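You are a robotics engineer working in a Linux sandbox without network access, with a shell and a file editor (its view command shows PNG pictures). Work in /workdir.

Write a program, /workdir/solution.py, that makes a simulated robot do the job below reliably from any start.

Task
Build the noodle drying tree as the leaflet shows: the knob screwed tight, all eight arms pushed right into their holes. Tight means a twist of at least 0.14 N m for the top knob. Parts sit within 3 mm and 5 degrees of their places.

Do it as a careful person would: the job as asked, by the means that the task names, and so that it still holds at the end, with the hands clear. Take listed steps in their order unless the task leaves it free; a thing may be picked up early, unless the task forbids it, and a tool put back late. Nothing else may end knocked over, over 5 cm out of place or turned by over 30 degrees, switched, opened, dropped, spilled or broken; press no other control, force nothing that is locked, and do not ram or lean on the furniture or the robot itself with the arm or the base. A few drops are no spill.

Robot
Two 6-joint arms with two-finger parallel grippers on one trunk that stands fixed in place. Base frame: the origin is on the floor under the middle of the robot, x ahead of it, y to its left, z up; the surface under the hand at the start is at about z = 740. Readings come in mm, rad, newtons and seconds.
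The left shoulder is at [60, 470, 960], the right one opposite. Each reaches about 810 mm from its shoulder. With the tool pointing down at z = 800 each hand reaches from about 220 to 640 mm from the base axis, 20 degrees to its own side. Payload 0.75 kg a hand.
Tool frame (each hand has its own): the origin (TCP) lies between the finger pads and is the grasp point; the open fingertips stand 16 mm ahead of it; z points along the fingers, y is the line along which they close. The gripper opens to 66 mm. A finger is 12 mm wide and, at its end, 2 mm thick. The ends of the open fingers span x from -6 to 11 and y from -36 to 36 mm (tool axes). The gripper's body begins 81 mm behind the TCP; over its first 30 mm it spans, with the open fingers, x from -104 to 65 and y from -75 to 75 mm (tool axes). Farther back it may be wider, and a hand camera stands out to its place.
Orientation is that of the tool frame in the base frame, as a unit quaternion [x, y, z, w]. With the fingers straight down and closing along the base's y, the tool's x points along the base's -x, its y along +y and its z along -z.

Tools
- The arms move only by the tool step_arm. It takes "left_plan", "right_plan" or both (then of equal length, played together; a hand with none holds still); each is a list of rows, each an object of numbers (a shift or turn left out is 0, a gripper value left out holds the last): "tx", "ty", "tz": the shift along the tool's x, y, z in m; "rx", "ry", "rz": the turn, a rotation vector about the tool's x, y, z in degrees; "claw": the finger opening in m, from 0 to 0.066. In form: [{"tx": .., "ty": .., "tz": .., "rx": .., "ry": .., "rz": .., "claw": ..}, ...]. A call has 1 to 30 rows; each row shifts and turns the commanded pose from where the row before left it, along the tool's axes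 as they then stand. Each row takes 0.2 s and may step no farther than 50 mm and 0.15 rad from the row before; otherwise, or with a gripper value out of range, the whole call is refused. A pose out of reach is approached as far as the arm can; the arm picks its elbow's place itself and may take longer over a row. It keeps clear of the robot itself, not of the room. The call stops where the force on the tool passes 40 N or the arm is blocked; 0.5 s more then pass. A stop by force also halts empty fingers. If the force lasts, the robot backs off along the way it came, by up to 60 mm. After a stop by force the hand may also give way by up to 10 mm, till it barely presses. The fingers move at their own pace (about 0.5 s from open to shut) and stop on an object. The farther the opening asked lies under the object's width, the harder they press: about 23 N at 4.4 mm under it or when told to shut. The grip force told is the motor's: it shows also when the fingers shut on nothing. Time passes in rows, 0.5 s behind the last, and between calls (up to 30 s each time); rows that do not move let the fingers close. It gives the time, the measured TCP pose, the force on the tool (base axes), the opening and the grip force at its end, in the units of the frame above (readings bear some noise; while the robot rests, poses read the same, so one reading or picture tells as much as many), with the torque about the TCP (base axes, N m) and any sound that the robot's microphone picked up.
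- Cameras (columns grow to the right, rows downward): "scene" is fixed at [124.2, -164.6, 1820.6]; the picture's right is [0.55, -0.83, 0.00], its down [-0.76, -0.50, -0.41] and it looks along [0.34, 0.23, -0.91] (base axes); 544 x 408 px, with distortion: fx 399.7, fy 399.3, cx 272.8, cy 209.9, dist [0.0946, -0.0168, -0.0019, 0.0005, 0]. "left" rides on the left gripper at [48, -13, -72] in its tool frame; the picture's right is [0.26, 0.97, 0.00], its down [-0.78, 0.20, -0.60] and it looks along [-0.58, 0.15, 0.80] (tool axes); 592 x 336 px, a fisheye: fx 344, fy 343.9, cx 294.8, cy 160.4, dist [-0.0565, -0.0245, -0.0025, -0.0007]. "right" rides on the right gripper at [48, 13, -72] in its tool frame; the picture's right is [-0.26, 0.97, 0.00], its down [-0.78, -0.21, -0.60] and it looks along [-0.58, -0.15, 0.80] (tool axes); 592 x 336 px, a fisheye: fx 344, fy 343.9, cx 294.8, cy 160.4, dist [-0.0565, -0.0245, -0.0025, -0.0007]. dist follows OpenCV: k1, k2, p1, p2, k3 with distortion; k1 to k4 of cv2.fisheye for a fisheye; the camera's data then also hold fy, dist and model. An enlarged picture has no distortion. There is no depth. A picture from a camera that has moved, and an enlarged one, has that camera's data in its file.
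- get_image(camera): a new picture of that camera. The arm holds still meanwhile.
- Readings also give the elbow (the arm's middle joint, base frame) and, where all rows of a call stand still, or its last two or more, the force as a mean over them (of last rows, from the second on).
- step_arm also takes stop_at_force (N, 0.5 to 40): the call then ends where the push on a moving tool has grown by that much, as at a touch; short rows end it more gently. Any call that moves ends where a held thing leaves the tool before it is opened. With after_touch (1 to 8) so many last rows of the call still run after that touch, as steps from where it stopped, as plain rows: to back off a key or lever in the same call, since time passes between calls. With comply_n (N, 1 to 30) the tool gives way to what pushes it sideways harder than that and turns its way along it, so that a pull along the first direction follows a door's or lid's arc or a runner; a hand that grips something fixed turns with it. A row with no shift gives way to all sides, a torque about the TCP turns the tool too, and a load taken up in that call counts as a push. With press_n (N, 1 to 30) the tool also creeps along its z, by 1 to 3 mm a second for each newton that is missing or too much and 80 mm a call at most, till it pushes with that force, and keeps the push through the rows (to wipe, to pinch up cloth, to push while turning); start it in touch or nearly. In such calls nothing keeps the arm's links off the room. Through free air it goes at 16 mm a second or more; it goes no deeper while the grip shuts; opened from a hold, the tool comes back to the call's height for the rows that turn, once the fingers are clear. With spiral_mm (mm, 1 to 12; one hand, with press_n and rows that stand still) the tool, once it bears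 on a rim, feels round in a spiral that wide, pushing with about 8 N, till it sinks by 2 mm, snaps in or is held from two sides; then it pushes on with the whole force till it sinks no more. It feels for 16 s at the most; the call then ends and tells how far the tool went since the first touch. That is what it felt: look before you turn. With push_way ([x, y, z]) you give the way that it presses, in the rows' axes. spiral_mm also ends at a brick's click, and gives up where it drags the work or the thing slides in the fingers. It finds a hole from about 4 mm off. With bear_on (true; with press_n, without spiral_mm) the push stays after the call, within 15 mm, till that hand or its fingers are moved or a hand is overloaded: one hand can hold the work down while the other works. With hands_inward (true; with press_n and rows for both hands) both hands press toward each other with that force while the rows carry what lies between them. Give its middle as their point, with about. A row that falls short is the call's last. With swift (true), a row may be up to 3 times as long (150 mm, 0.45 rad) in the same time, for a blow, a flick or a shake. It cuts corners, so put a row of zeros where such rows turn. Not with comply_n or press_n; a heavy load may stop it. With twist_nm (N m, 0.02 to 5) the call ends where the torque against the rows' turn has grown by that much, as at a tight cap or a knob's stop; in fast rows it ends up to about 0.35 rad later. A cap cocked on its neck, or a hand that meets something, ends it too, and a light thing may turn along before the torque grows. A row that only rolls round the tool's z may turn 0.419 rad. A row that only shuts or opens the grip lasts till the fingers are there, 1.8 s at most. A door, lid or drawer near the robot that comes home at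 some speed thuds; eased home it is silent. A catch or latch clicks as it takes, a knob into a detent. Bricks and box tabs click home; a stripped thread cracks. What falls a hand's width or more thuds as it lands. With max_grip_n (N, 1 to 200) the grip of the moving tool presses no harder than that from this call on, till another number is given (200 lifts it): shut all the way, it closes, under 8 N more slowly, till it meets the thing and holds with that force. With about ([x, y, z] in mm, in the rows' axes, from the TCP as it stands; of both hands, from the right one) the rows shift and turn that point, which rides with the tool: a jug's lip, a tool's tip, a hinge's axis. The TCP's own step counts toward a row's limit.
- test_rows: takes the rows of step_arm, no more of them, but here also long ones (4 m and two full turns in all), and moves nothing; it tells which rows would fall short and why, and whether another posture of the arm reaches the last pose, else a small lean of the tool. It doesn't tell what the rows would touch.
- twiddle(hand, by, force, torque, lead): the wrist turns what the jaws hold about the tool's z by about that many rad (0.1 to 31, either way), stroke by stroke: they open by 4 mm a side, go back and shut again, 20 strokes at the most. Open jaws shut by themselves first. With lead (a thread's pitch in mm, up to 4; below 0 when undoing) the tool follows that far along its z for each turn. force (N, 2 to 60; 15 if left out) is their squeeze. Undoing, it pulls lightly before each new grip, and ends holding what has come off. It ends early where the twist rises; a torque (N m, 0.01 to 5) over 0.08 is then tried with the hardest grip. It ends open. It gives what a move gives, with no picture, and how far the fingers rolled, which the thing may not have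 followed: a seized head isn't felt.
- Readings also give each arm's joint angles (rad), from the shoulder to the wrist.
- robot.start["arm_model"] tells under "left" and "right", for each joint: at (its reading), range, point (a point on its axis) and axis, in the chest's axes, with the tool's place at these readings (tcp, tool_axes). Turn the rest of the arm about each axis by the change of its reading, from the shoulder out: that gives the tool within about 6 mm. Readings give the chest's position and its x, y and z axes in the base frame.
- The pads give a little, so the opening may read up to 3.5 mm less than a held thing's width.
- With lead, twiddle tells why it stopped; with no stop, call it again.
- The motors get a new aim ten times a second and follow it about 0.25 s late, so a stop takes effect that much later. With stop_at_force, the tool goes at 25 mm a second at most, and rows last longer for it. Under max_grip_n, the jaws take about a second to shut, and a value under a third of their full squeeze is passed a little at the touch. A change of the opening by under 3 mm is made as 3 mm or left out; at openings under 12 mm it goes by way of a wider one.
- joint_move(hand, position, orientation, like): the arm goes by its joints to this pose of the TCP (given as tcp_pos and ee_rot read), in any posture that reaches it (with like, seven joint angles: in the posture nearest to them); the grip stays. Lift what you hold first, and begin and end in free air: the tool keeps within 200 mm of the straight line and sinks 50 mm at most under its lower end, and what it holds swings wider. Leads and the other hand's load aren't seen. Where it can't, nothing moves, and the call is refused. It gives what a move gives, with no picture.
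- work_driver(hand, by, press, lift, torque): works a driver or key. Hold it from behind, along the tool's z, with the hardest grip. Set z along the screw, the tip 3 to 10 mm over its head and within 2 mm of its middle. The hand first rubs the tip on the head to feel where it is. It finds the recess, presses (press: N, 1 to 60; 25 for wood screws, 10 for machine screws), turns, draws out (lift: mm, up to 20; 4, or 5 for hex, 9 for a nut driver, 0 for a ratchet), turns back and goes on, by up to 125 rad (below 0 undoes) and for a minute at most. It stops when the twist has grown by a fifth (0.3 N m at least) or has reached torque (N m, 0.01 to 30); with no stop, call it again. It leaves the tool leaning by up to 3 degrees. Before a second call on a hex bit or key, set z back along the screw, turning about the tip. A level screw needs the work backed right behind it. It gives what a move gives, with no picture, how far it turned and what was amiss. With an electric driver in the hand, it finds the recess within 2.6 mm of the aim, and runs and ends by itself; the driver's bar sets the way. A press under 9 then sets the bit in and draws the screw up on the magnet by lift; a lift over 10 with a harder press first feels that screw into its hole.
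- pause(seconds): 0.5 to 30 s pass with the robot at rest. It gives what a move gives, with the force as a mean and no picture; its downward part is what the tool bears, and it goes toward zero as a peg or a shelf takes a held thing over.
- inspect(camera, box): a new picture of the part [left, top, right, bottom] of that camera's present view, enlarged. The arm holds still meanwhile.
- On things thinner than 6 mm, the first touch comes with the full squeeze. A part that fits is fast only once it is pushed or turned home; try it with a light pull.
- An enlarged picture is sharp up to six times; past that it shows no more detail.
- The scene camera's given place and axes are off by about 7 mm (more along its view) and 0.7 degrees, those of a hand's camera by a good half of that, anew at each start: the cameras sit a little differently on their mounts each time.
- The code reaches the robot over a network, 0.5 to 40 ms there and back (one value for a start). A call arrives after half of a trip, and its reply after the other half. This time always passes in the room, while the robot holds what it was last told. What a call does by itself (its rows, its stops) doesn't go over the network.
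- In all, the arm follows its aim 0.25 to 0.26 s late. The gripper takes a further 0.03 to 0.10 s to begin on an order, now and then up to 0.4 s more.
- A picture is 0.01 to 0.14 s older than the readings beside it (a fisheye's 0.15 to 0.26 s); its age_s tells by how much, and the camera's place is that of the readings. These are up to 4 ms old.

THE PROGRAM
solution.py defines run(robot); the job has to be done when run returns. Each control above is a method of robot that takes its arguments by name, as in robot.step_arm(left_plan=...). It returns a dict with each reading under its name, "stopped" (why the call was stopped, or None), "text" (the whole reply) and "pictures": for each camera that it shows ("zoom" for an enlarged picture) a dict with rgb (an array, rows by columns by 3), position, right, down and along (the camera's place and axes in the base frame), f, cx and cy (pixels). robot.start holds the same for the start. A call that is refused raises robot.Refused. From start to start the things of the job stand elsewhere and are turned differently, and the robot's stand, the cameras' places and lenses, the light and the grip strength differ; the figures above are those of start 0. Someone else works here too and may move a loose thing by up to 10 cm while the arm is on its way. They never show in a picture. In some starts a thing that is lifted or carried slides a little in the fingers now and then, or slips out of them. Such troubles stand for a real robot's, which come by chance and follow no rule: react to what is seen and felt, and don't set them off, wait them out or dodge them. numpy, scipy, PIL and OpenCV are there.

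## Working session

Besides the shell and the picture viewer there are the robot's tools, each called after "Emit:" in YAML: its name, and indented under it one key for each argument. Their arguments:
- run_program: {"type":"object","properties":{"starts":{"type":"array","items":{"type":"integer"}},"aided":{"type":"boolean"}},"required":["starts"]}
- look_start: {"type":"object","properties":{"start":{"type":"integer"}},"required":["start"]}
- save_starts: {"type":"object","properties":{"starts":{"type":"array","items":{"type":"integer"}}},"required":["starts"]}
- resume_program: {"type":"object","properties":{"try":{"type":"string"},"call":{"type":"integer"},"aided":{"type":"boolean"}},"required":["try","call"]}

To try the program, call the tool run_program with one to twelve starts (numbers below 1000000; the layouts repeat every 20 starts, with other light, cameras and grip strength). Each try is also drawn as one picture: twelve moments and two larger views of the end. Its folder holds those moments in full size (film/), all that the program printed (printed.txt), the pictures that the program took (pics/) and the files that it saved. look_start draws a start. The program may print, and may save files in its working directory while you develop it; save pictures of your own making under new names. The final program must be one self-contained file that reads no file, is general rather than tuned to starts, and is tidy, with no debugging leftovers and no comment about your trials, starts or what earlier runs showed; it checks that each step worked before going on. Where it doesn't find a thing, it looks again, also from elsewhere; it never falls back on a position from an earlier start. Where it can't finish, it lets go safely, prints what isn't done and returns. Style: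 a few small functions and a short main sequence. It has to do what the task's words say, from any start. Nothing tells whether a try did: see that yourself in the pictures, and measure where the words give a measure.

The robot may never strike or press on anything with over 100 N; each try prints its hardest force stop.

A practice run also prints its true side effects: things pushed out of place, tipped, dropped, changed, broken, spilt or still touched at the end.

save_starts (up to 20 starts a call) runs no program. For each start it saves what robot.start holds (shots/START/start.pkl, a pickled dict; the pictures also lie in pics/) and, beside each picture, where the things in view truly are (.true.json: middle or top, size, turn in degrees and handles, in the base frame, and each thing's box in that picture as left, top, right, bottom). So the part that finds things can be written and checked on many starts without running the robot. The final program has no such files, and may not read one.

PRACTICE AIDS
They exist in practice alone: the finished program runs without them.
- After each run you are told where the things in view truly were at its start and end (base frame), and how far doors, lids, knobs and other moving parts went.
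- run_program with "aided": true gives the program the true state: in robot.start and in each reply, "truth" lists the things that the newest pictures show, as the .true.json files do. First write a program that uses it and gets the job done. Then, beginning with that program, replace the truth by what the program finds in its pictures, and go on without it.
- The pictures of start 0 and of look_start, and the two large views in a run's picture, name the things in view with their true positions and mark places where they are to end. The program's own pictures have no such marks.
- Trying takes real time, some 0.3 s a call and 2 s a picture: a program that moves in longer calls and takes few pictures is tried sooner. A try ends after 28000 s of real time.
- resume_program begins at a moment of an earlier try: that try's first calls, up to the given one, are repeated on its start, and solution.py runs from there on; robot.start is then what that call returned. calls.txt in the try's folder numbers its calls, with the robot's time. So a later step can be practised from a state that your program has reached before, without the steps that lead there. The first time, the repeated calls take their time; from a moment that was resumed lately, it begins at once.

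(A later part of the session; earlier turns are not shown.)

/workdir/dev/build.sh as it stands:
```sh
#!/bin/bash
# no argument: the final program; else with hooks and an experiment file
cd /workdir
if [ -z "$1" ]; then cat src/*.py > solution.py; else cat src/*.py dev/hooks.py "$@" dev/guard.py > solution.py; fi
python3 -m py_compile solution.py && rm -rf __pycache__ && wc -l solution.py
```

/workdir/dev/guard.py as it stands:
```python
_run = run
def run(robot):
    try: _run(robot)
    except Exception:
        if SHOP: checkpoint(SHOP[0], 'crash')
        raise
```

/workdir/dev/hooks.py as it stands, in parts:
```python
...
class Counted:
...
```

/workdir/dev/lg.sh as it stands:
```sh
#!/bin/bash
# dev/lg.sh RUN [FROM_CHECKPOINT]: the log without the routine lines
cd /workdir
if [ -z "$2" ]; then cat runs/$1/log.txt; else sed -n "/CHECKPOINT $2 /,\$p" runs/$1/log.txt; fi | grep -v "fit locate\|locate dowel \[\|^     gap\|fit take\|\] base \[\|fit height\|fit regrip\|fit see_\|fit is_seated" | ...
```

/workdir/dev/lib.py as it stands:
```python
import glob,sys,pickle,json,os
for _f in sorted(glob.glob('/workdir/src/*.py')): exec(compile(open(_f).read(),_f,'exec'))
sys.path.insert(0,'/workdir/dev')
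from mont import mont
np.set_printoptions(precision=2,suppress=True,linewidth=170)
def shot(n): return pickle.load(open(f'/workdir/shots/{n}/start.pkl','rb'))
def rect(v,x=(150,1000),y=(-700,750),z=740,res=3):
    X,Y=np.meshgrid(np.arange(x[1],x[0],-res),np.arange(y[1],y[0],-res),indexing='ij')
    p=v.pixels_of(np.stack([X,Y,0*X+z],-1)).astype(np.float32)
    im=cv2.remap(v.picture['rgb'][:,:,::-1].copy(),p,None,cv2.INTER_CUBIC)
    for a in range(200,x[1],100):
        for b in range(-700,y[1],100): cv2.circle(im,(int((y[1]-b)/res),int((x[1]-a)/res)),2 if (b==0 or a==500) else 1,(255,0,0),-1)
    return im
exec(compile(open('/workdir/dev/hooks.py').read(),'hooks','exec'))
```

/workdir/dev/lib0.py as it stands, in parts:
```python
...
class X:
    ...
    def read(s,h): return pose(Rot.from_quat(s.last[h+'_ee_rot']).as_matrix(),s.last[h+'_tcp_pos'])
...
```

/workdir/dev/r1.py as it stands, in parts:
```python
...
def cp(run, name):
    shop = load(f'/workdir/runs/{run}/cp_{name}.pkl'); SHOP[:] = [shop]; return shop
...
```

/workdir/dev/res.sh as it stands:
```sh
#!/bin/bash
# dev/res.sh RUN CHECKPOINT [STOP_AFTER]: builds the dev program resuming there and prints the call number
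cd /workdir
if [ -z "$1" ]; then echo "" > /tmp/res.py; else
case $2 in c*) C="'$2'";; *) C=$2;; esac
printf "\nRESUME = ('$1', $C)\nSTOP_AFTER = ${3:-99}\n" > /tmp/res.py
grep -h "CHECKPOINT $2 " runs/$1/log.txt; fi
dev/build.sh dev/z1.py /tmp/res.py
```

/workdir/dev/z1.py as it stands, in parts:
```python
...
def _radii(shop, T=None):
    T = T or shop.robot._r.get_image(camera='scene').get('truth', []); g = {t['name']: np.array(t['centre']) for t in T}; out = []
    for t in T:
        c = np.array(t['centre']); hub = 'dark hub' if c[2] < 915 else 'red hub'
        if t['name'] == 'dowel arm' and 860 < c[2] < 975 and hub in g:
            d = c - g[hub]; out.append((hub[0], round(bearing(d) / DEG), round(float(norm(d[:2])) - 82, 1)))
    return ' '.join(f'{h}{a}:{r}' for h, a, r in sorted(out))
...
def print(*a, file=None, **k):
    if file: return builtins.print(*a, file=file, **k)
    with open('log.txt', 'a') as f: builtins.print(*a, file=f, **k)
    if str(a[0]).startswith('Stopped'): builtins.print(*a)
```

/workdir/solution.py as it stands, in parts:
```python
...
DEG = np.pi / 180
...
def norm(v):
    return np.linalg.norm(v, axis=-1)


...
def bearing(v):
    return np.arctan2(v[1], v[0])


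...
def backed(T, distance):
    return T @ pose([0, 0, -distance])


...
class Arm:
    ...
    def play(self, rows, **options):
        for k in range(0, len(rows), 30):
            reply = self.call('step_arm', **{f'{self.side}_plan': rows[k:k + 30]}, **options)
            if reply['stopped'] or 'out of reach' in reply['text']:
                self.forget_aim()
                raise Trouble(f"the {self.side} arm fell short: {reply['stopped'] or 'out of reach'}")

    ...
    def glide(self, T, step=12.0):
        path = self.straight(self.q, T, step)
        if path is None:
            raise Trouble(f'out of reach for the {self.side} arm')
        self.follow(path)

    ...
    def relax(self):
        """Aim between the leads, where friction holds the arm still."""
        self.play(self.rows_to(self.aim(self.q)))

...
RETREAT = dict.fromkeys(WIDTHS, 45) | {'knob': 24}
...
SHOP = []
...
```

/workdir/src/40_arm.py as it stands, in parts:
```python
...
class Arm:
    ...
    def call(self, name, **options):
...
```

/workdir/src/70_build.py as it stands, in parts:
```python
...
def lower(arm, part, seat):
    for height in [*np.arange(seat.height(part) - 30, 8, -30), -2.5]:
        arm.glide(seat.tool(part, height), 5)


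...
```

```bash
cd /workdir; W=220 dev/lg.sh 050_start28 13 | head -90; grep -n "^13[3-9][0-9] " runs/050_start28/moves.txt | cut -c1-190
```

```text
CHECKPOINT 13 at call 1101 t=2009 cpu=114
[1105 t2016 c115] take dowel right lean 70 h 27 open 25 at [ 525.36 -371.41  762.76]
[1124 t2050 c116] take dowel left lean 60 h 50 open 25 at [ 486.93   -1.3  1029.47]
       fit sight base 0.78 d [-0.67  0.48  0.62] [ 0.    0.   -0.45] | dowel 0.88 d [ 1.62 -1.32 -0.87] [ 0.16 -0.13 -0.84]
[1173 t2136 c119]   height 17.4 off [ 2.53 -0.91] tilt [-1.17 -0.93] TRUE h 17.2 dz 0.0 hub [364.0, -79.0, 948.0] y89.0 dowel y-137.0 t106
[1176 t2139 c120]   height 16.6 off [1.6  0.35] tilt [-1.73 -1.56] TRUE h 16.4 dz 2.0 hub [362.0, -81.0, 949.0] y89.0 dowel y-137.0 t106
[1179 t2142 c120]   height 7.7 off [-0.91  1.43] tilt [-0.8  -1.48] TRUE h 1.5 dz 3.0 hub [368.0, -75.0, 948.0] y88.0 dowel y-137.0 t106
[1182 t2146 c120]   height -0.1 off [-0.42 -0.14] tilt [-1.04 -1.58] TRUE h -1.3 dz 3.0 hub [365.0, -81.0, 948.0] y88.0 dowel y-137.0 t106
[1202 t2189 c122] seated dowel True [ 2.36  0.57 -0.07] TRUE h 0.1 dz -3.0 hub [368.0, -76.0, 948.0] y88.0 dowel y-137.0 t106 ALL d-91:0.0 d-3:0.2 d88:0.1 d177:0.1 r43:0.1
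CHECKPOINT 14 at call 1202 t=2189 cpu=122
[1206 t2197 c123] take dowel right lean 75 h 26 open 25 at [ 521.62 -406.33  762.36]
       fit sight base 0.40 d [-0.81  1.04  0.49] [ 0.  -0.  -0.4] | dowel 0.85 d [-2.09  1.51  0.89] [-0.29 -0.27 -0.18]
[1247 t2266 c126]   height 15.8 off [3.15 1.49] tilt [-1.59  1.08] TRUE h 15.7 dz 0.0 hub [364.0, -71.0, 948.0] y87.0 dowel y-47.0 t16
[1250 t2271 c126]   height 4.6 off [-1.13 -0.49] tilt [-0.36  0.09] TRUE h 5.1 dz 1.0 hub [368.0, -75.0, 948.0] y87.0 dowel y-48.0 t16
[1253 t2274 c126]   height -0.7 off [ 0.94 -0.42] tilt [-0.73  0.57] TRUE h -0.5 dz 0.0 hub [367.0, -74.0, 948.0] y86.0 dowel y-48.0 t16
[1269 t2302 c128] seated dowel True [3.38 0.1  1.14] TRUE h 0.2 dz -3.0 hub [368.0, -75.0, 948.0] y87.0 dowel y-49.0 t18 ALL d-91:0.0 d-3:0.2 d88:0.1 d177:0.1 r-49:0.2 r42:-0.5
CHECKPOINT 15 at call 1269 t=2302 cpu=128
[1273 t2309 c129] take dowel right lean 60 h 7 open 25 at [ 518.08 -441.26  762.14]
       fit sight base 0.84 d [ 0.13 -2.14  0.3 ] [ 0.   -0.    0.05] | dowel 0.81 d [-0.32 -0.35  0.1 ] [-0.47 -0.39  0.1 ]
[1310 t2372 c131]   height 16.1 off [ 0.97 -1.41] tilt [ 0.74 -0.71] TRUE h 15.8 dz 1.0 hub [371.0, -79.0, 948.0] y87.0 dowel y132.0 t31
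[1313 t2376 c132]   height 11.0 off [-0.63 -0.37] tilt [ 0.49 -0.67] TRUE h 9.4 dz 2.0 hub [370.0, -78.0, 948.0] y86.0 dowel y132.0 t31
[1316 t2380 c132]   height 1.5 off [-1.33 -1.35] tilt [ 0.6  -0.13] TRUE h 0.8 dz 2.0 hub [371.0, -76.0, 948.0] y88.0 dowel y132.0 t31
[1319 t2383 c132]   height 0.6 off [0.85 0.05] tilt [ 1.24 -0.79] TRUE h -0.6 dz 1.0 hub [373.0, -79.0, 948.0] y88.0 dowel y133.0 t31
[1335 t2411 c134] seated dowel True [ 3.06 -0.63  1.17] TRUE h 0.8 dz -3.0 hub [369.0, -76.0, 948.0] y87.0 dowel y132.0 t36 ALL d-90:0.0 d-3:0.2 d88:-0.9 d177:0.1 r-48:0.1 r43:0.1 r133:0.8
CHECKPOINT 16 at call 1335 t=2411 cpu=134
[1339 t2419 c135] take dowel right lean 75 h 17 open 25 at [ 514.63 -476.69  761.29]
       fit sight base 0.76 d [0.11 0.77 0.01] [-0.   -0.   -0.16] | dowel 0.87 d [-2.21 -1.08  1.38] [-0.08  0.09  0.29]
[1377 t2482 c138]   height 10.2 off [-0.37 -1.26] tilt [0.29 0.18] TRUE h 9.3 dz 0.0 hub [369.0, -76.0, 948.0] y90.0 dowel y42.0 t1
[1380 t2486 c139]   height 0.1 off [0.14 0.37] tilt [0.25 0.2 ] TRUE h -0.7 dz 0.0 hub [369.0, -76.0, 948.0] y89.0 dowel y43.0 t1
[1395 t2510 c140] seated dowel True [ 3.48 -1.29  0.9 ] TRUE h -0.7 dz -3.0 hub [369.0, -76.0, 948.0] y89.0 dowel y43.0 t3 ALL d-90:0.0 d-3:0.2 d88:-0.9 d178:0.1 r-136:-0.7 r45:0.7
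CHECKPOINT 17 at call 1395 t=2510 cpu=140
[1403 t2522 c142] seated dowel True [ 3.46 -1.58  0.91] TRUE h -0.7 dz -3.0 hub [369.0, -76.0, 948.0] y89.0 dowel y43.0 t3 ALL d-90:0.0 d-3:0.2 d88:-0.9 d178:0.1 r-136:-0.7 r45:0.7
CHECKPOINT 18 at call 1403 t=2522 cpu=142
Trying again: the dowel or the tree is not seen where it should be.
     at counted>mount>is_seated>see_in_hub>measure>measure
[1415 t2540 c144] sweep [318.62 -15.81 740.  ]
Trying again: no hand can take the dowel.
     at counted>mount>fetch>pick
Trying again: no hand can take the dowel.
     at counted>mount>fetch>pick
Trying again: no hand can take the dowel.
     at counted>mount>fetch>pick
[1516 t2795 c211] locate dowel None 
[1516 t2795 c211] sweep [398.65  89.2  740.  ]
Trying again: no hand can take the dowel.
     at counted>mount>fetch>pick
Trying again: no hand can take the dowel.
     at counted>mount>fetch>pick
Trying again: no hand can take the dowel.
     at counted>mount>fetch>pick
Trying again: no hand can take the dowel.
     at counted>mount>fetch>pick
Trying again: no hand can take the dowel.
     at counted>mount>fetch>pick
Trying again: no hand can take the dowel.
     at counted>mount>fetch>pick
Trying again: no hand can take the dowel.
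     at counted>mount>fetch>pick
Trying again: no hand can take the dowel.
     at counted>mount>fetch>pick
Trying again: no hand can take the dowel.
     at counted>mount>fetch>pick
Trying again: no hand can take the dowel.
     at counted>mount>fetch>pick
Trying again: no hand can take the dowel.
     at counted>mount>fetch>pick
Trying again: no hand can take the dowel.
     at counted>mount>fetch>pick
Stopped: it did not work out in many tries. Not done: last check of the arms.
664:1333 r see_in_hub>watch>travel len 136.5 miss [ 2.1  0.8 -1.9] 0.5 dq [ 0.23  0.73 -0.42 -0.02  0.24  0.26] F [5.8 9.  1.6] gap 65.7
665:1337 r locate>watch>travel len 370.5 miss [ 1.5 -0.   4.4] 0.5 dq [-0.11 -0.44 -0.36  0.19  0.29 -0.09] F [-2.3  0.3  0.6] gap 65.7
666:1340 r set_gap 25 -> 25.6 moved [ 0.3  0.1 -0.2] F [0.9 0.3 1.3]
667:1342 r pick>take>travel len 100.3 miss [1.3 0.8 1.8] 0.2 dq [-0.23 -0.1  -0.28  0.45  0.27 -0.61] F [ 2.2 -0.8  5.7] gap 25.6
668:1345 r pick>take>glide len 30.6 miss [0.7 1.7 0.9] 0.4 dq [-0.23 -0.16  0.13  0.05 -0.37 -0.28] F [-9.8  0.7  4.6] gap 25.6
669:1346 r pick>take>settle len 2.0 miss [1.3 0.8 0.7] 0.3 dq [-0.11  0.01 -0.19  0.07  0.    0.09] F [ 0.2  0.6 -1.8] gap 25.6
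670:1347 r pick>take>settle len 1.6 miss [ 0.5 -0.   0.2] 0.2 dq [-0.02 -0.03  0.03  0.11 -0.17 -0.1 ] F [-3.9  0.5 -3.2] gap 25.6
671:1348 r pick>take>glide len 24.2 miss [ 2.8 -0.   2.9] 0.4 dq [-0.02 -0.16 -0.46  0.1   0.34 -0.39] F [-9.1  0.9  3.5] gap 25.6
672:1349 r pick>take>settle len 6.1 miss [1.6 0.5 2.7] 0.5 dq [-0.07 -0.34  0.02  0.04 -0.19  0.08] F [-5.9  1.   4.5] gap 25.6
673:1350 r pick>take>settle len 3.1 miss [ 0.3 -1.1 -0.5] 0.2 dq [ 0.17  0.07  0.07 -0.1  -0.31  0.11] F [ 8.4  0.6 -2.3] gap 25.6
674:1351 r pick>take>settle len 1.1 miss [ 0.1 -0.1  0.4] 0.1 dq [-0.06 -0.05 -0.01  0.38  0.05 -0.41] F [ 3.8 -1.1 -1.3] gap 25.6
675:1352 r set_gap 0 -> 7.6 moved [-0.1  0.3  0.1] F [-4.9 -0.1  0. ]
676:1353 r fetch>pick>glide len 50.0 miss [-0.3 -0.2  0.2] 0.2 dq [-0.04 -0.09  0.13  0.31 -0.12 -0.48] F [ 0.3 -1.  -8.9] gap 7.6
677:1355 r seat_part>carry>travel len 403.1 miss [0.1 0.2 2.1] 0.4 dq [ 0.15 -0.27 -0.08 -0.39  0.04  0.48] F [-2.7 -0.7  1.8] gap 7.6
678:1356 r seat_part>carry>glide len 4.3 miss [-0.7 -0.1  1.5] 0.4 dq [ 0.06 -0.36  0.15 -0.33 -0.1   0.24] F [-5.4 -8.5 -1.3] gap 7.6
679:1360 l sight>watch>travel len 658.9 miss [-3.3  0.4  2.5] 0.1 dq [ 0.44 -0.38  0.03 -0.16  0.48  0.51] F [-2.2  9.6 -3.4] gap 65.9
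680:1364 l sight>watch>travel len 128.7 miss [-1.2 -0.5  2.6] 0.4 dq [ 0.14 -0.27  0.   -0.03 -0.08  0.25] F [-8.2 14.2 -7.9] gap 65.9
681:1369 r enter>close_in>settle len 5.1 miss [0.4 0.6 0.3] 0.1 dq [ 0.05  0.07 -0.15 -0.15  0.01  0.06] F [-3.9 -8.1 -0.1] gap 7.6
682:1370 r seat_part>enter>glide len 12.0 miss [ 0.8 -0.8  2. ] 0.4 dq [ 0.26 -0.39  0.13 -0.22 -0.17  0.57] F [ -6.4 -10.4  -1.9] gap 7.6
683:1371 r enter>close_in>settle len 3.5 miss [ 0.2 -0.9  1.3] 0.1 dq [ 0.16 -0.23  0.01 -0.19  0.16  0.27] F [-2.6 -6.6  0.2] gap 7.6
684:1372 r enter>close_in>settle len 1.3 miss [-0.   1.1  0.3] 0.4 dq [ 0.02  0.05 -0.09 -0.27 -0.12  0.52] F [-1.1  0.9 -0.8] gap 7.6
685:1373 r enter>close_in>settle len 1.0 miss [0.5 0.3 0.1] 0.2 dq [ 0.06  0.01 -0.01 -0.06 -0.14  0.01] F [-1.7 -0.3 -2.9] gap 7.6
686:1374 r enter>close_in>settle len 8.4 miss [-0.  -0.7  0.5] 0.3 dq [-0.01 -0.06 -0.05  0.14  0.26 -0.29] F [-6.7 -8.9 -3.1] gap 7.6
687:1375 r seat_part>push_in>glide len 5.0 miss [ 0.3 -0.4  0.4] 0.3 dq [ 0.03 -0.06  0.01  0.1   0.05 -0.31] F [-5.7 -9.6 -2.2] gap 7.6
688:1378 r seat_part>push_in>glide len 9.2 miss [ 0.2  0.9 -0.2] 0.2 dq [-0.06  0.11 -0.08  0.04 -0.14 -0.21] F [-7.4 -9.  -2.9] gap 7.6
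689:1383 l seat_part>park>travel len 642.8 miss [ 1.6  1.3 -0.7] 0.3 dq [-0.02  0.63 -0.35  0.02  0.   -0.04] F [8.4 5.3 4.2] gap 65.9
690:1385 r set_gap 36 -> 35.7 moved [0.1 0.  0.1] F [ 0.1 -0.8 -1.1]
691:1386 r seat_part>let_go>glide len 45.0 miss [-0.1  0.5 -1.3] 0.1 dq [-0.07  0.2  -0.01  0.03 -0.06 -0.04] F [ 1.5  1.5 -8.1] gap 35.7
692:1388 r see_in_hub>watch>travel len 143.1 miss [0.4 0.5 2. ] 0.6 dq [-0.06 -0.08 -0.38  0.1  -0.02 -0.41] F [ -8.4 -10.6  -9.4] gap 35.7
693:1389 r set_gap 66 -> 65.5 moved [0.  0.1 0. ] F [-4.8 -4.6 -4.2]
694:1393 r see_in_hub>watch>travel len 141.5 miss [ 1.  -0.5 -0.9] 0.3 dq [ 0.11  0.32 -0.12  0.14  0.09  0.01] F [8.6 3.5 4.8] gap 65.5
695:1397 r see_in_hub>watch>travel len 141.0 miss [1.6 0.8 1.3] 0.4 dq [ 0.06  0.26 -0.66  0.08  0.17 -0.26] F [ -9.  -10.9  -9.7] gap 65.5
```

```bash
cd /workdir; sed -n 1375,1396p runs/050_start28/calls.txt; cat > dev/t1.py <<'EOF'

# ======== truth after every call
_getattr = Counted.__getattr__
WATCH = [False]
def _logged(self, name):
    g = _getattr(self, name)
    def h(**kw):
        r = g(**kw)
        if name in ('step_arm', 'pause', 'joint_move') and WATCH[0]:
            T = self._r.get_image(camera='scene').get('truth', [])
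            hub = [t for t in T if t['name'] == 'red hub']
            who = '>'.join(f.name for f in traceback.extract_stack()[-6:-1] if f.name not in ('g', 'h', 'call', 'play'))
            snd = [l for l in r['text'].splitlines() if 'sound' in l.lower() or 'micro' in l.lower()]
            print(f'   ~{self.n} t{r["time_s"]:.1f} {who}', ' '.join(w for w in _radii(None, T).split() if w[0] == 'r'), '| hub', hub and (hub[0]['centre'], hub[0]['yaw'], hub[0]['tilt'], hub[0]['foot_top_z']), snd or '')
        return r
    return h
Counted.__getattr__ = _logged
_enter = enter
def enter(*a):
    WATCH[0] = True
    return _enter(*a)
EOF
cat > /tmp/x.py <<'EOF'
_push_in = push_in
def push_in(shop, arm, *a):
    _push_in(shop, arm, *a)
    for k in range(6): arm.call('pause', seconds=1.5)
EOF
dev/res.sh 050_start28 16 17; dev/build.sh dev/z1.py /tmp/res.py dev/t1.py /tmp/x.py
```

```text
1375 2468.2 s get_image
1376 2470.7 s step_arm
1377 2472.8 s step_arm
1378 2474.4 s step_arm
1379 2475.9 s step_arm
1380 2477.4 s step_arm
1381 2478.9 s step_arm
1382 2480.8 s step_arm
1383 2481.8 s pause
1384 2481.9 s inspect
1385 2484.7 s step_arm
1386 2485.8 s pause
1387 2485.8 s inspect
1388 2486.9 s joint_move
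1389 2493.5 s step_arm
1390 2495.7 s step_arm
1391 2496.4 s step_arm
1392 2497.5 s step_arm
1393 2499.8 s step_arm
1394 2500.7 s joint_move
1395 2503.4 s step_arm
1396 2504.5 s step_arm
CHECKPOINT 16 at call 1335 t=2411 cpu=134
2116 solution.py
2141 solution.py
```

```bash
cd /workdir; sed -n 1338,1346p runs/050_start28/calls.txt; python3 - <<'EOF'
exec(open('/workdir/dev/r1.py').read())
s = cp('050_start28', 16); print(s.left.readings['time_s'], s.n_calls)
EOF
```

```text
1338 2406.7 s joint_move
1339 2409.8 s step_arm
1340 2410.8 s pause
1341 2410.9 s inspect
1342 2412.2 s get_image
1343 2413.1 s joint_move
1344 2417.8 s step_arm
1345 2418.8 s pause
1346 2418.9 s inspect
2410.8 1335
```

Emit:
resume_program:
  try: "050_start28"
  call: 1342
  aided: true

```text
start 28: the program ran to its end; ended at 2617 s after 195 calls; force stops 0; side effects: none; picture: runs/051_start28/film.png
truly, at the start (base frame, mm): weighted tree base middle [488.0, -94.0, 756.0], turned -2.0 degrees; square post middle [494.0, 324.0, 765.0], turned -82.0 degrees; long sleeve middle [589.0, 242.0, 798.0], turned 173.0 degrees; dark hub middle [386.0, 245.0, 760.0], turned 158.0 degrees; short sleeve middle [593.0, 85.0, 768.0], turned -144.0 degrees; red hub middle [413.0, 141.0, 760.0], turned 156.0 degrees; thick washer middle [507.0, 193.0, 752.0], turned 90.0 degrees; dowel arm middle [532.0, -231.0, 762.0], turned -6.0 degrees; dowel arm middle [528.0, -266.0, 762.0], turned -6.0 degrees; dowel arm middle [525.0, -301.0, 762.0], turned -6.0 degrees; dowel arm middle [521.0, -336.0, 762.0], turned -6.0 degrees; dowel arm middle [517.0, -371.0, 762.0], turned -6.0 degrees; dowel arm middle [514.0, -405.0, 762.0], turned -6.0 degrees; dowel arm middle [510.0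, -440.0, 762.0], turned -6.0 degrees; dowel arm middle [506.0, -475.0, 762.0], turned -6.0 degrees; top knob middle [449.0, 58.0, 762.0], turned 105.0 degrees
truly, at the end (base frame, mm): weighted tree base middle [369.0, -76.0, 756.0], turned -1.0 degrees; square post middle [369.0, -75.0, 863.0], turned 179.0 degrees; long sleeve middle [369.0, -75.0, 822.0], turned -157.0 degrees; dark hub middle [369.0, -75.0, 884.0], turned 89.0 degrees; short sleeve middle [369.0, -75.0, 916.0], turned -106.0 degrees; red hub middle [369.0, -75.0, 948.0], turned 88.0 degrees; thick washer middle [369.0, -75.0, 965.0], turned 125.0 degrees; dowel arm middle [451.0, -80.0, 881.0], turned -4.0 degrees; dowel arm middle [371.0, 7.0, 881.0], turned 88.0 degrees; dowel arm middle [369.0, -157.0, 881.0], turned 91.0 degrees; dowel arm middle [287.0, -71.0, 881.0], turned -3.0 degrees; dowel arm middle [430.0, -20.0, 945.0], turned -139.0 degrees; dowel arm middle [840.0, 142.0, 745.0], turned -51.0 degrees; dowel arm middle [324.0, -35.0, 776.0], turned 170.0 degrees; dowel arm middle [309.0, -131.0, 945.0], turned 43.0 degrees; top knob middle [369.0, -75.0, 984.0], turned 32.0 degrees
Stopped: enough. Not done: arm, last check of the arms.
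```

```bash
cd /workdir; cut -c1-220 runs/051_start28/log.txt
```

```text
       fit locate dowel 0.87 d [-0.44 -0.05  0.04] [-0.   -0.01  0.39]
[1339 t2419 c2] locate dowel [ 514.79 -476.75  761.28] z[ 0.99 -0.11  0.  ] yaw 83.9  | TRUE dowel [506.0, -475.0, 762.0] y-6.0 t0 [758.0, 767.0]
[1339 t2419 c3] take dowel right lean 75 h 17 open 25 at [ 514.79 -476.75  761.28]
       fit take dowel 0.77 d [ 2.77 -0.8   0.36] [-0.01 -0.12  0.02]
     gap 7.8 miss [-0.4   0.   -0.83] [ 0.05 -1.1   0.35]
       fit sight base 0.74 d [0.29 0.64 0.24] [-0.    0.    0.01] | dowel 0.86 d [-2.   -1.34  1.23] [-0.04  0.05  0.1 ]
   ~1369 t2470.8 settle>follow>follow r-138:35.5 r-48:0.1 r43:0.1 r133:0.8 | hub ([369.0, -76.0, 948.0], 87.0, 0, [936.0, 960.0]) 
   ~1370 t2472.3 settle>follow>follow r-137:37.6 r-48:0.1 r43:0.1 r133:0.8 | hub ([369.0, -76.0, 948.0], 87.0, 0, [936.0, 960.0]) 
   ~1371 t2474.4 glide>follow>follow r-137:22.7 r-48:0.1 r43:0.1 r133:0.8 | hub ([369.0, -76.0, 948.0], 87.0, 0, [936.0, 960.0]) 
   ~1372 t2476.0 settle>follow>follow r-138:20.6 r-48:0.1 r43:0.1 r133:0.8 | hub ([369.0, -76.0, 948.0], 87.0, 0, [936.0, 960.0]) 
   ~1373 t2477.5 settle>follow>follow r-138:22.1 r-48:0.1 r43:0.1 r133:0.8 | hub ([369.0, -76.0, 948.0], 87.0, 0, [936.0, 960.0]) 
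   ~1374 t2479.1 settle>follow>follow r-138:13.6 r-48:0.1 r43:0.1 r133:0.8 | hub ([369.0, -76.0, 948.0], 87.0, 0, [936.0, 960.0]) 
   ~1375 t2481.0 glide>follow>follow r-138:9.4 r-47:0.8 r43:0.1 r133:0.8 | hub ([369.0, -76.0, 948.0], 88.0, 0, [936.0, 960.0]) 
   ~1376 t2482.0 height_seen>look>look r-138:9.4 r-47:0.8 r43:0.1 r133:0.8 | hub ([369.0, -76.0, 948.0], 88.0, 0, [936.0, 960.0]) 
       fit height_seen base 0.61 d [-0.21 -0.45  0.  ] [ 0. -0.  0.] | dowel 0.82 d [ 0.04 -0.03  0.02] [ 0.1  -0.11 -0.09]
[1377 t2482 c5]   height 9.2 off [-0.72 -0.59] tilt [0.2  0.23] TRUE h 9.4 dz 1.0 hub [369.0, -76.0, 948.0] y88.0 dowel y42.0 t1
   ~1378 t2484.9 glide>follow>follow r-137:0.8 r-49:0.2 r43:-0.6 r132:0.1 | hub ([369.0, -75.0, 948.0], 87.0, 0, [936.0, 960.0]) 
   ~1379 t2485.9 height_seen>look>look r-138:0.1 r-49:0.2 r43:-0.6 r132:0.1 | hub ([369.0, -75.0, 948.0], 87.0, 0, [936.0, 960.0]) 
       fit height_seen base 0.59 d [-0.03 -0.15  0.  ] [ 0. -0.  0.] | dowel 0.80 d [ 0.    0.01 -0.01] [ 0.03 -0.03  0.02]
[1380 t2486 c6]   height 0.2 off [-0.23 -0.17] tilt [0.18 0.36] TRUE h 0.1 dz 0.0 hub [369.0, -75.0, 948.0] y87.0 dowel y43.0 t1
   ~1381 t2488.2 counted>mount>seat_part>push_in r-138:0.1 r-49:1.0 r42:-1.3 r132:0.1 | hub ([369.0, -75.0, 948.0], 87.0, 0, [936.0, 960.0]) 
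   ~1382 t2490.3 counted>mount>seat_part>push_in r-138:0.1 r-49:1.6 r42:-1.3 r132:1.5 | hub ([369.0, -75.0, 948.0], 87.0, 0, [935.0, 960.0]) 
   ~1383 t2492.3 counted>mount>seat_part>push_in r-137:-0.6 r-48:2.3 r43:-0.6 r132:1.5 | hub ([369.0, -75.0, 948.0], 87.0, 0, [935.0, 960.0]) 
   ~1384 t2494.4 counted>mount>seat_part>push_in r-137:-0.6 r-48:2.3 r43:-0.6 r132:1.5 | hub ([369.0, -75.0, 948.0], 87.0, 0, [935.0, 960.0]) 
   ~1385 t2496.4 counted>mount>seat_part>push_in r-137:-0.6 r-48:2.3 r43:-0.6 r132:1.5 | hub ([369.0, -75.0, 948.0], 87.0, 0, [935.0, 960.0]) 
   ~1386 t2498.4 counted>mount>seat_part>push_in r-137:-0.6 r-48:2.3 r43:-0.6 r132:1.5 | hub ([369.0, -75.0, 948.0], 87.0, 0, [936.0, 960.0]) 
   ~1387 t2499.3 seat_part>park>travel>swing r-137:-0.6 r-48:2.3 r43:-0.6 r132:1.5 | hub ([369.0, -75.0, 948.0], 87.0, 0, [936.0, 960.0]) 
   ~1388 t2505.8 travel>follow>follow r-137:-0.6 r-48:3.0 r43:-0.6 r132:1.5 | hub ([369.0, -75.0, 948.0], 87.0, 0, [936.0, 960.0]) 
   ~1389 t2507.9 travel>follow>follow r-137:-0.6 r-48:3.0 r43:-0.6 r132:1.5 | hub ([369.0, -75.0, 948.0], 87.0, 0, [936.0, 960.0]) 
   ~1390 t2508.7 seat_part>let_go>relax r-137:-0.6 r-48:2.3 r43:-0.6 r132:1.5 | hub ([369.0, -75.0, 948.0], 87.0, 0, [935.0, 960.0]) 
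   ~1391 t2509.8 let_go>set_gap>set_gap r-139:1.6 r-48:5.1 r43:-0.6 r133:3.6 | hub ([369.0, -75.0, 948.0], 87.0, 0, [936.0, 960.0]) 
   ~1392 t2512.2 glide>follow>follow r-139:5.2 r44:-0.7 | hub ([369.0, -76.0, 948.0], 88.0, 0, [936.0, 960.0]) 
   ~1393 t2513.0 see_in_hub>watch>travel>swing r-139:5.2 r44:-0.7 | hub ([369.0, -76.0, 948.0], 88.0, 0, [936.0, 960.0]) 
   ~1394 t2515.8 travel>follow>follow r-139:5.2 r44:-0.7 | hub ([369.0, -76.0, 948.0], 88.0, 0, [936.0, 960.0]) 
   ~1395 t2516.9 watch>set_gap>set_gap r-139:5.2 r44:-0.7 | hub ([369.0, -76.0, 948.0], 88.0, 0, [936.0, 960.0]) 
   ~1396 t2517.9 is_seated>see_in_hub>look>look r-139:5.2 r44:-0.7 | hub ([369.0, -76.0, 948.0], 88.0, 0, [936.0, 960.0]) 
   ~1398 t2518.8 see_in_hub>watch>travel>swing r-139:5.2 r44:-0.7 | hub ([369.0, -76.0, 948.0], 88.0, 0, [936.0, 960.0]) 
   ~1399 t2522.0 travel>follow>follow r-139:5.2 r44:-0.7 | hub ([369.0, -76.0, 948.0], 88.0, 0, [936.0, 960.0]) 
   ~1400 t2523.0 is_seated>see_in_hub>look>look r-139:5.2 r44:-0.7 | hub ([369.0, -76.0, 948.0], 88.0, 0, [936.0, 960.0]) 
       fit see_in_hub base 0.62 d [0.17 1.72 0.06] [-0.   -0.   -0.05] | dowel 0.68 d [-0.77  3.18 -0.53] [ 0.71 -0.55 -1.88]
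[1401 t2523 c8] seated dowel False [ 5.28 -2.78  6.85] TRUE h 5.2 dz -5.0 hub [369.0, -76.0, 948.0] y88.0 dowel y40.0 t4 ALL d-90:0.0 d-3:0.2 d88:-0.9 d177:0.1 r-139:5.2 r44:-0.7
[1401 t2523 c8] take dowel right lean 60 h 35 open 25 at [ 309.19 -132.55  942.89]
   ~1402 t2525.7 take>set_gap>set_gap r-139:5.2 r44:-0.7 | hub ([369.0, -76.0, 948.0], 88.0, 0, [936.0, 960.0]) 
   ~1403 t2526.5 take>travel>swing r-139:5.2 r44:-0.7 | hub ([369.0, -76.0, 948.0], 88.0, 0, [936.0, 960.0]) 
   ~1404 t2530.0 travel>follow>follow r-139:5.2 r44:-0.7 | hub ([369.0, -76.0, 948.0], 88.0, 0, [936.0, 960.0]) 
   ~1405 t2531.0 take>look>look r-139:5.2 r44:-0.7 | hub ([369.0, -76.0, 948.0], 88.0, 0, [936.0, 960.0]) 
       fit take dowel 0.47 d [ 1.45 -0.44  0.42] [-0.07  0.09 -0.34]
   ~1407 t2532.9 glide>follow>follow r-139:5.2 r44:-0.7 | hub ([369.0, -76.0, 948.0], 88.0, 0, [936.0, 960.0]) 
   ~1408 t2534.8 glide>follow>follow r-139:5.2 r44:-0.7 | hub ([369.0, -76.0, 948.0], 88.0, 0, [936.0, 960.0]) 
   ~1409 t2536.3 settle>follow>follow r-139:5.2 r44:-0.7 | hub ([369.0, -76.0, 948.0], 88.0, 0, [936.0, 960.0]) 
   ~1410 t2537.9 settle>follow>follow r-139:5.2 r44:-0.7 | hub ([369.0, -76.0, 948.0], 88.0, 0, [936.0, 960.0]) 
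   ~1411 t2539.4 settle>follow>follow r-139:5.2 r44:-0.7 | hub ([369.0, -76.0, 948.0], 88.0, 0, [936.0, 960.0]) 
   ~1412 t2540.6 take>set_gap>set_gap r-139:5.2 r41:1.0 | hub ([368.0, -76.0, 948.0], 88.0, 1, [936.0, 961.0]) 
     gap 7.8 miss [-0.23  0.   -0.65] [-0.18 -0.04  0.08]
   ~1413 t2541.3 seat_part>sight>relax r-139:4.5 r41:1.0 | hub ([368.0, -76.0, 948.0], 88.0, 1, [935.0, 961.0]) 
   ~1414 t2542.5 sight>watch>travel>swing r-139:4.5 r41:0.2 | hub ([368.0, -76.0, 948.0], 88.0, 1, [936.0, 961.0]) 
   ~1415 t2549.1 travel>follow>follow r-139:5.2 r41:0.2 | hub ([369.0, -76.0, 949.0], 88.0, 1, [936.0, 961.0]) 
   ~1416 t2551.4 travel>follow>follow r-139:5.2 r41:0.2 | hub ([369.0, -76.0, 949.0], 88.0, 1, [936.0, 961.0]) 
   ~1417 t2552.4 seat_part>sight>look>look r-139:5.2 r41:0.2 | hub ([369.0, -76.0, 949.0], 88.0, 1, [936.0, 961.0]) 
   ~1419 t2553.6 sight>watch>travel>swing r-139:5.2 r41:0.2 | hub ([369.0, -76.0, 949.0], 88.0, 1, [936.0, 961.0]) 
   ~1420 t2557.8 travel>follow>follow r-139:5.2 r41:0.2 | hub ([369.0, -76.0, 949.0], 88.0, 1, [936.0, 961.0]) 
   ~1421 t2558.8 seat_part>sight>look>look r-139:5.2 r41:0.2 | hub ([369.0, -76.0, 949.0], 88.0, 1, [936.0, 961.0]) 
   ~1423 t2559.9 seat_part>sight>look>look r-139:5.2 r41:0.2 | hub ([369.0, -76.0, 949.0], 88.0, 1, [936.0, 961.0]) 
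       fit sight base 0.80 d [ 0.4  -0.86  0.25] [ 0.    0.   -0.11] | dowel 0.79 d [-1.   -0.55  0.29] [ 2.3  -2.75  0.02]
   ~1425 t2565.2 glide>follow>follow r-137:-0.6 r42:0.1 | hub ([372.0, -73.0, 948.0], 89.0, 2, [934.0, 962.0]) 
   ~1426 t2566.3 height_seen>look>look r-136:-0.7 r41:0.2 | hub ([372.0, -72.0, 948.0], 89.0, 2, [935.0, 962.0]) 
       fit height_seen base 0.00 d [-0.74  0.12  0.  ] [0. 0. 0.] | dowel 0.81 d [ 0.01 -0.03  0.04] [-0.08  0.08 -0.05]
[1427 t2566 c10]   height 0.9 off [0.87 0.33] tilt [1.18 0.99] TRUE h -0.7 dz 1.0 hub [372.0, -72.0, 948.0] y89.0 dowel y43.0 t1
   ~1428 t2568.7 glide>follow>follow r-136:-0.7 r42:0.1 | hub ([375.0, -70.0, 948.0], 89.0, 3, [934.0, 963.0]) 
   ~1429 t2569.8 height_seen>look>look r-137:-1.3 r42:0.1 | hub ([375.0, -70.0, 948.0], 89.0, 3, [934.0, 963.0]) 
       fit height_seen base 0.00 d [-0.31 -0.19  0.  ] [0. 0. 0.] | dowel 0.82 d [-0.05  0.04 -0.07] [-0.02  0.02 -0.05]
[1430 t2570 c11]   height 0.6 off [0.46 0.16] tilt [2.09 1.68] TRUE h -1.3 dz 3.0 hub [375.0, -70.0, 948.0] y89.0 dowel y43.0 t1
   ~1431 t2572.6 glide>follow>follow r-136:-0.7 r42:0.1 | hub ([370.0, -73.0, 948.0], 89.0, 1, [935.0, 960.0]) 
   ~1432 t2574.6 counted>mount>seat_part>push_in r-137:0.1 r42:0.1 | hub ([370.0, -73.0, 948.0], 89.0, 0, [935.0, 960.0]) 
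   ~1433 t2576.7 counted>mount>seat_part>push_in r-137:-0.6 r42:0.1 | hub ([370.0, -74.0, 948.0], 89.0, 0, [935.0, 960.0]) 
   ~1434 t2578.7 counted>mount>seat_part>push_in r-137:-0.6 r42:0.1 | hub ([370.0, -74.0, 948.0], 89.0, 1, [935.0, 960.0]) 
   ~1435 t2580.7 counted>mount>seat_part>push_in r-137:-1.3 r42:0.9 | hub ([369.0, -74.0, 948.0], 89.0, 1, [935.0, 960.0]) 
   ~1436 t2582.8 counted>mount>seat_part>push_in r-137:-1.3 r42:0.9 | hub ([369.0, -74.0, 948.0], 89.0, 1, [935.0, 960.0]) 
   ~1437 t2584.8 counted>mount>seat_part>push_in r-137:-1.3 r42:0.9 | hub ([369.0, -74.0, 948.0], 88.0, 1, [935.0, 961.0]) 
   ~1438 t2585.6 seat_part>park>travel>swing r-137:-1.3 r42:0.9 | hub ([369.0, -74.0, 948.0], 88.0, 1, [935.0, 961.0]) 
   ~1439 t2592.2 travel>follow>follow r-136:-0.7 r41:0.2 | hub ([369.0, -74.0, 948.0], 88.0, 2, [935.0, 961.0]) 
   ~1440 t2593.7 travel>follow>follow r-137:0.1 r41:0.2 | hub ([369.0, -74.0, 948.0], 88.0, 2, [935.0, 961.0]) 
   ~1441 t2594.5 seat_part>let_go>relax r-136:-0.7 r41:0.2 | hub ([369.0, -74.0, 948.0], 88.0, 2, [935.0, 962.0]) 
   ~1442 t2595.6 let_go>set_gap>set_gap r-137:0.1 r42:0.1 | hub ([369.0, -75.0, 948.0], 88.0, 0, [936.0, 960.0]) 
   ~1443 t2597.9 glide>follow>follow r-137:0.1 r42:0.1 | hub ([369.0, -75.0, 948.0], 88.0, 0, [936.0, 960.0]) 
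   ~1444 t2598.8 see_in_hub>watch>travel>swing r-137:0.1 r42:0.1 | hub ([369.0, -75.0, 948.0], 88.0, 0, [936.0, 960.0]) 
   ~1445 t2602.0 travel>follow>follow r-137:0.1 r42:0.1 | hub ([369.0, -75.0, 948.0], 88.0, 0, [936.0, 960.0]) 
   ~1446 t2603.1 watch>set_gap>set_gap r-137:0.1 r42:0.1 | hub ([369.0, -75.0, 948.0], 88.0, 0, [936.0, 960.0]) 
   ~1447 t2604.2 is_seated>see_in_hub>look>look r-137:0.1 r42:0.1 | hub ([369.0, -75.0, 948.0], 88.0, 0, [936.0, 960.0]) 
   ~1449 t2605.1 see_in_hub>watch>travel>swing r-137:0.1 r42:0.1 | hub ([369.0, -75.0, 948.0], 88.0, 0, [936.0, 960.0]) 
   ~1450 t2608.2 travel>follow>follow r-137:0.1 r42:0.1 | hub ([369.0, -75.0, 948.0], 88.0, 0, [936.0, 960.0]) 
   ~1451 t2609.3 is_seated>see_in_hub>look>look r-137:0.1 r42:0.1 | hub ([369.0, -75.0, 948.0], 88.0, 0, [936.0, 960.0]) 
       fit see_in_hub base 0.64 d [-0.06  1.21  0.12] [-0.   -0.   -0.04] | dowel 0.79 d [0.25 1.46 0.73] [0.   0.1  0.17]
[1452 t2609 c13] seated dowel True [3.39 0.17 0.4 ] TRUE h 0.1 dz -3.0 hub [369.0, -75.0, 948.0] y88.0 dowel y43.0 t3 ALL d-90:0.0 d-3:0.2 d89:0.0 d177:0.1 r-137:0.1 r42:0.1
CHECKPOINT 17 at call 1452 t=2609 cpu=13
Stopped: enough. Not done: arm, last check of the arms.
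   ~1453 t2611.6 clear_hands>park>travel>swing r-137:0.1 r42:0.1 | hub ([369.0, -75.0, 948.0], 88.0, 0, [936.0, 960.0]) 
   ~1454 t2617.3 travel>follow>follow r-137:0.1 r42:0.1 | hub ([369.0, -75.0, 948.0], 88.0, 0, [936.0, 960.0]) 
```

```bash
cd /workdir; cat > dev/t2.py <<'EOF'

def burst(shop, n, dt, tag=''):
    print('burst', tag)
    for k in range(n):
        r = shop.robot._r.get_image(camera='scene'); T = r.get('truth', []); g = {t['name']: t for t in T}
        hub = g['red hub']; out = []
        for t in T:
            if t['name'] == 'dowel arm' and t['centre'][2] > 915:
                d = np.array(t['centre']) - hub['centre']
                out.append((round(bearing(d) / DEG), f"{round(bearing(d) / DEG):4d} h{norm(d[:2]) - 82:4.1f} z{t['centre'][2]:.0f} {t['foot_top_z'][0]:.0f}/{t['foot_top_z'][1]:.0f} y{t['yaw']:.0f} t{t['tilt']}"))
        print(f"  {r.get('time_s')}", ' | '.join(o for _, o in sorted(out)), '||', *(f"{n[:5]} {g[n]['centre'][2]:.0f} {g[n]['foot_top_z'][0]:.0f}/{g[n]['foot_top_z'][1]:.0f} y{g[n]['yaw']:.0f} t{g[n]['tilt']}" for n in ('red hub', 'short sleeve', 'thick washer', 'square post') if n in g))
        time.sleep(dt)
EOF
cat > /tmp/x.py <<'EOF'
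def let_go(arm, part):
    shop = SHOP[0]
    burst(shop, 8, 0.02, 'held')
    arm.relax()
    burst(shop, 3, 0.02, 'relaxed')
    arm.play([{'claw': 0.036}])
    burst(shop, 40, 0.015, 'open')
    burst(shop, 10, 0.2, 'later')
    arm.glide(backed(arm.T, RETREAT[part.kind]), 8)
    burst(shop, 5, 0.02, 'away')
    raise SystemExit
EOF
dev/build.sh dev/z1.py /tmp/res.py dev/t2.py /tmp/x.py; sed -i 's/^    raise SystemExit/    raise Hopeless("enough")/' solution.py
```

```text
2139 solution.py
```

Emit:
resume_program:
  try: "050_start28"
  call: 1342
  aided: true

```text
start 28: the program ran to its end; ended at 2514 s after 122 calls; force stops 0; side effects: hw tree arm5 on the floor; hw tree arm6 on the floor; picture: runs/052_start28/film.png
truly, at the start (base frame, mm): weighted tree base middle [488.0, -94.0, 756.0], turned -2.0 degrees; square post middle [494.0, 324.0, 765.0], turned -82.0 degrees; long sleeve middle [589.0, 242.0, 798.0], turned 173.0 degrees; dark hub middle [386.0, 245.0, 760.0], turned 158.0 degrees; short sleeve middle [593.0, 85.0, 768.0], turned -144.0 degrees; red hub middle [413.0, 141.0, 760.0], turned 156.0 degrees; thick washer middle [507.0, 193.0, 752.0], turned 90.0 degrees; dowel arm middle [532.0, -231.0, 762.0], turned -6.0 degrees; dowel arm middle [528.0, -266.0, 762.0], turned -6.0 degrees; dowel arm middle [525.0, -301.0, 762.0], turned -6.0 degrees; dowel arm middle [521.0, -336.0, 762.0], turned -6.0 degrees; dowel arm middle [517.0, -371.0, 762.0], turned -6.0 degrees; dowel arm middle [514.0, -405.0, 762.0], turned -6.0 degrees; dowel arm middle [510.0, -440.0, 762.0], turned -6.0 degrees; dowel arm middle [506.0, -475.0, 762.0], turned -6.0 degrees; top knob middle [449.0, 58.0, 762.0], turned 105.0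 degrees
truly, at the end (base frame, mm): weighted tree base middle [369.0, -76.0, 756.0], turned -1.0 degrees; long sleeve middle [369.0, -76.0, 822.0], turned -157.0 degrees; dark hub middle [369.0, -75.0, 884.0], turned 88.0 degrees; short sleeve middle [368.0, -76.0, 916.0], turned -107.0 degrees; red hub middle [369.0, -76.0, 948.0], turned 88.0 degrees; thick washer middle [369.0, -75.0, 964.0], turned 123.0 degrees; dowel arm middle [451.0, -80.0, 881.0], turned -4.0 degrees; dowel arm middle [372.0, 6.0, 881.0], turned 88.0 degrees; dowel arm middle [369.0, -157.0, 881.0], turned 91.0 degrees; dowel arm middle [287.0, -71.0, 881.0], turned -3.0 degrees; dowel arm middle [429.0, -21.0, 945.0], turned -138.0 degrees; dowel arm middle [210.0, -277.0, 5.0], turned 140.0 degrees; dowel arm middle [376.0, -69.0, 5.0], turned 171.0 degrees; dowel arm middle [307.0, -136.0, 944.0], turned 45.0 degrees; top knob middle [369.0, -75.0, 984.0], turned 32.0 degrees
Stopped: enough. Not done: arm, last check of the arms.
```

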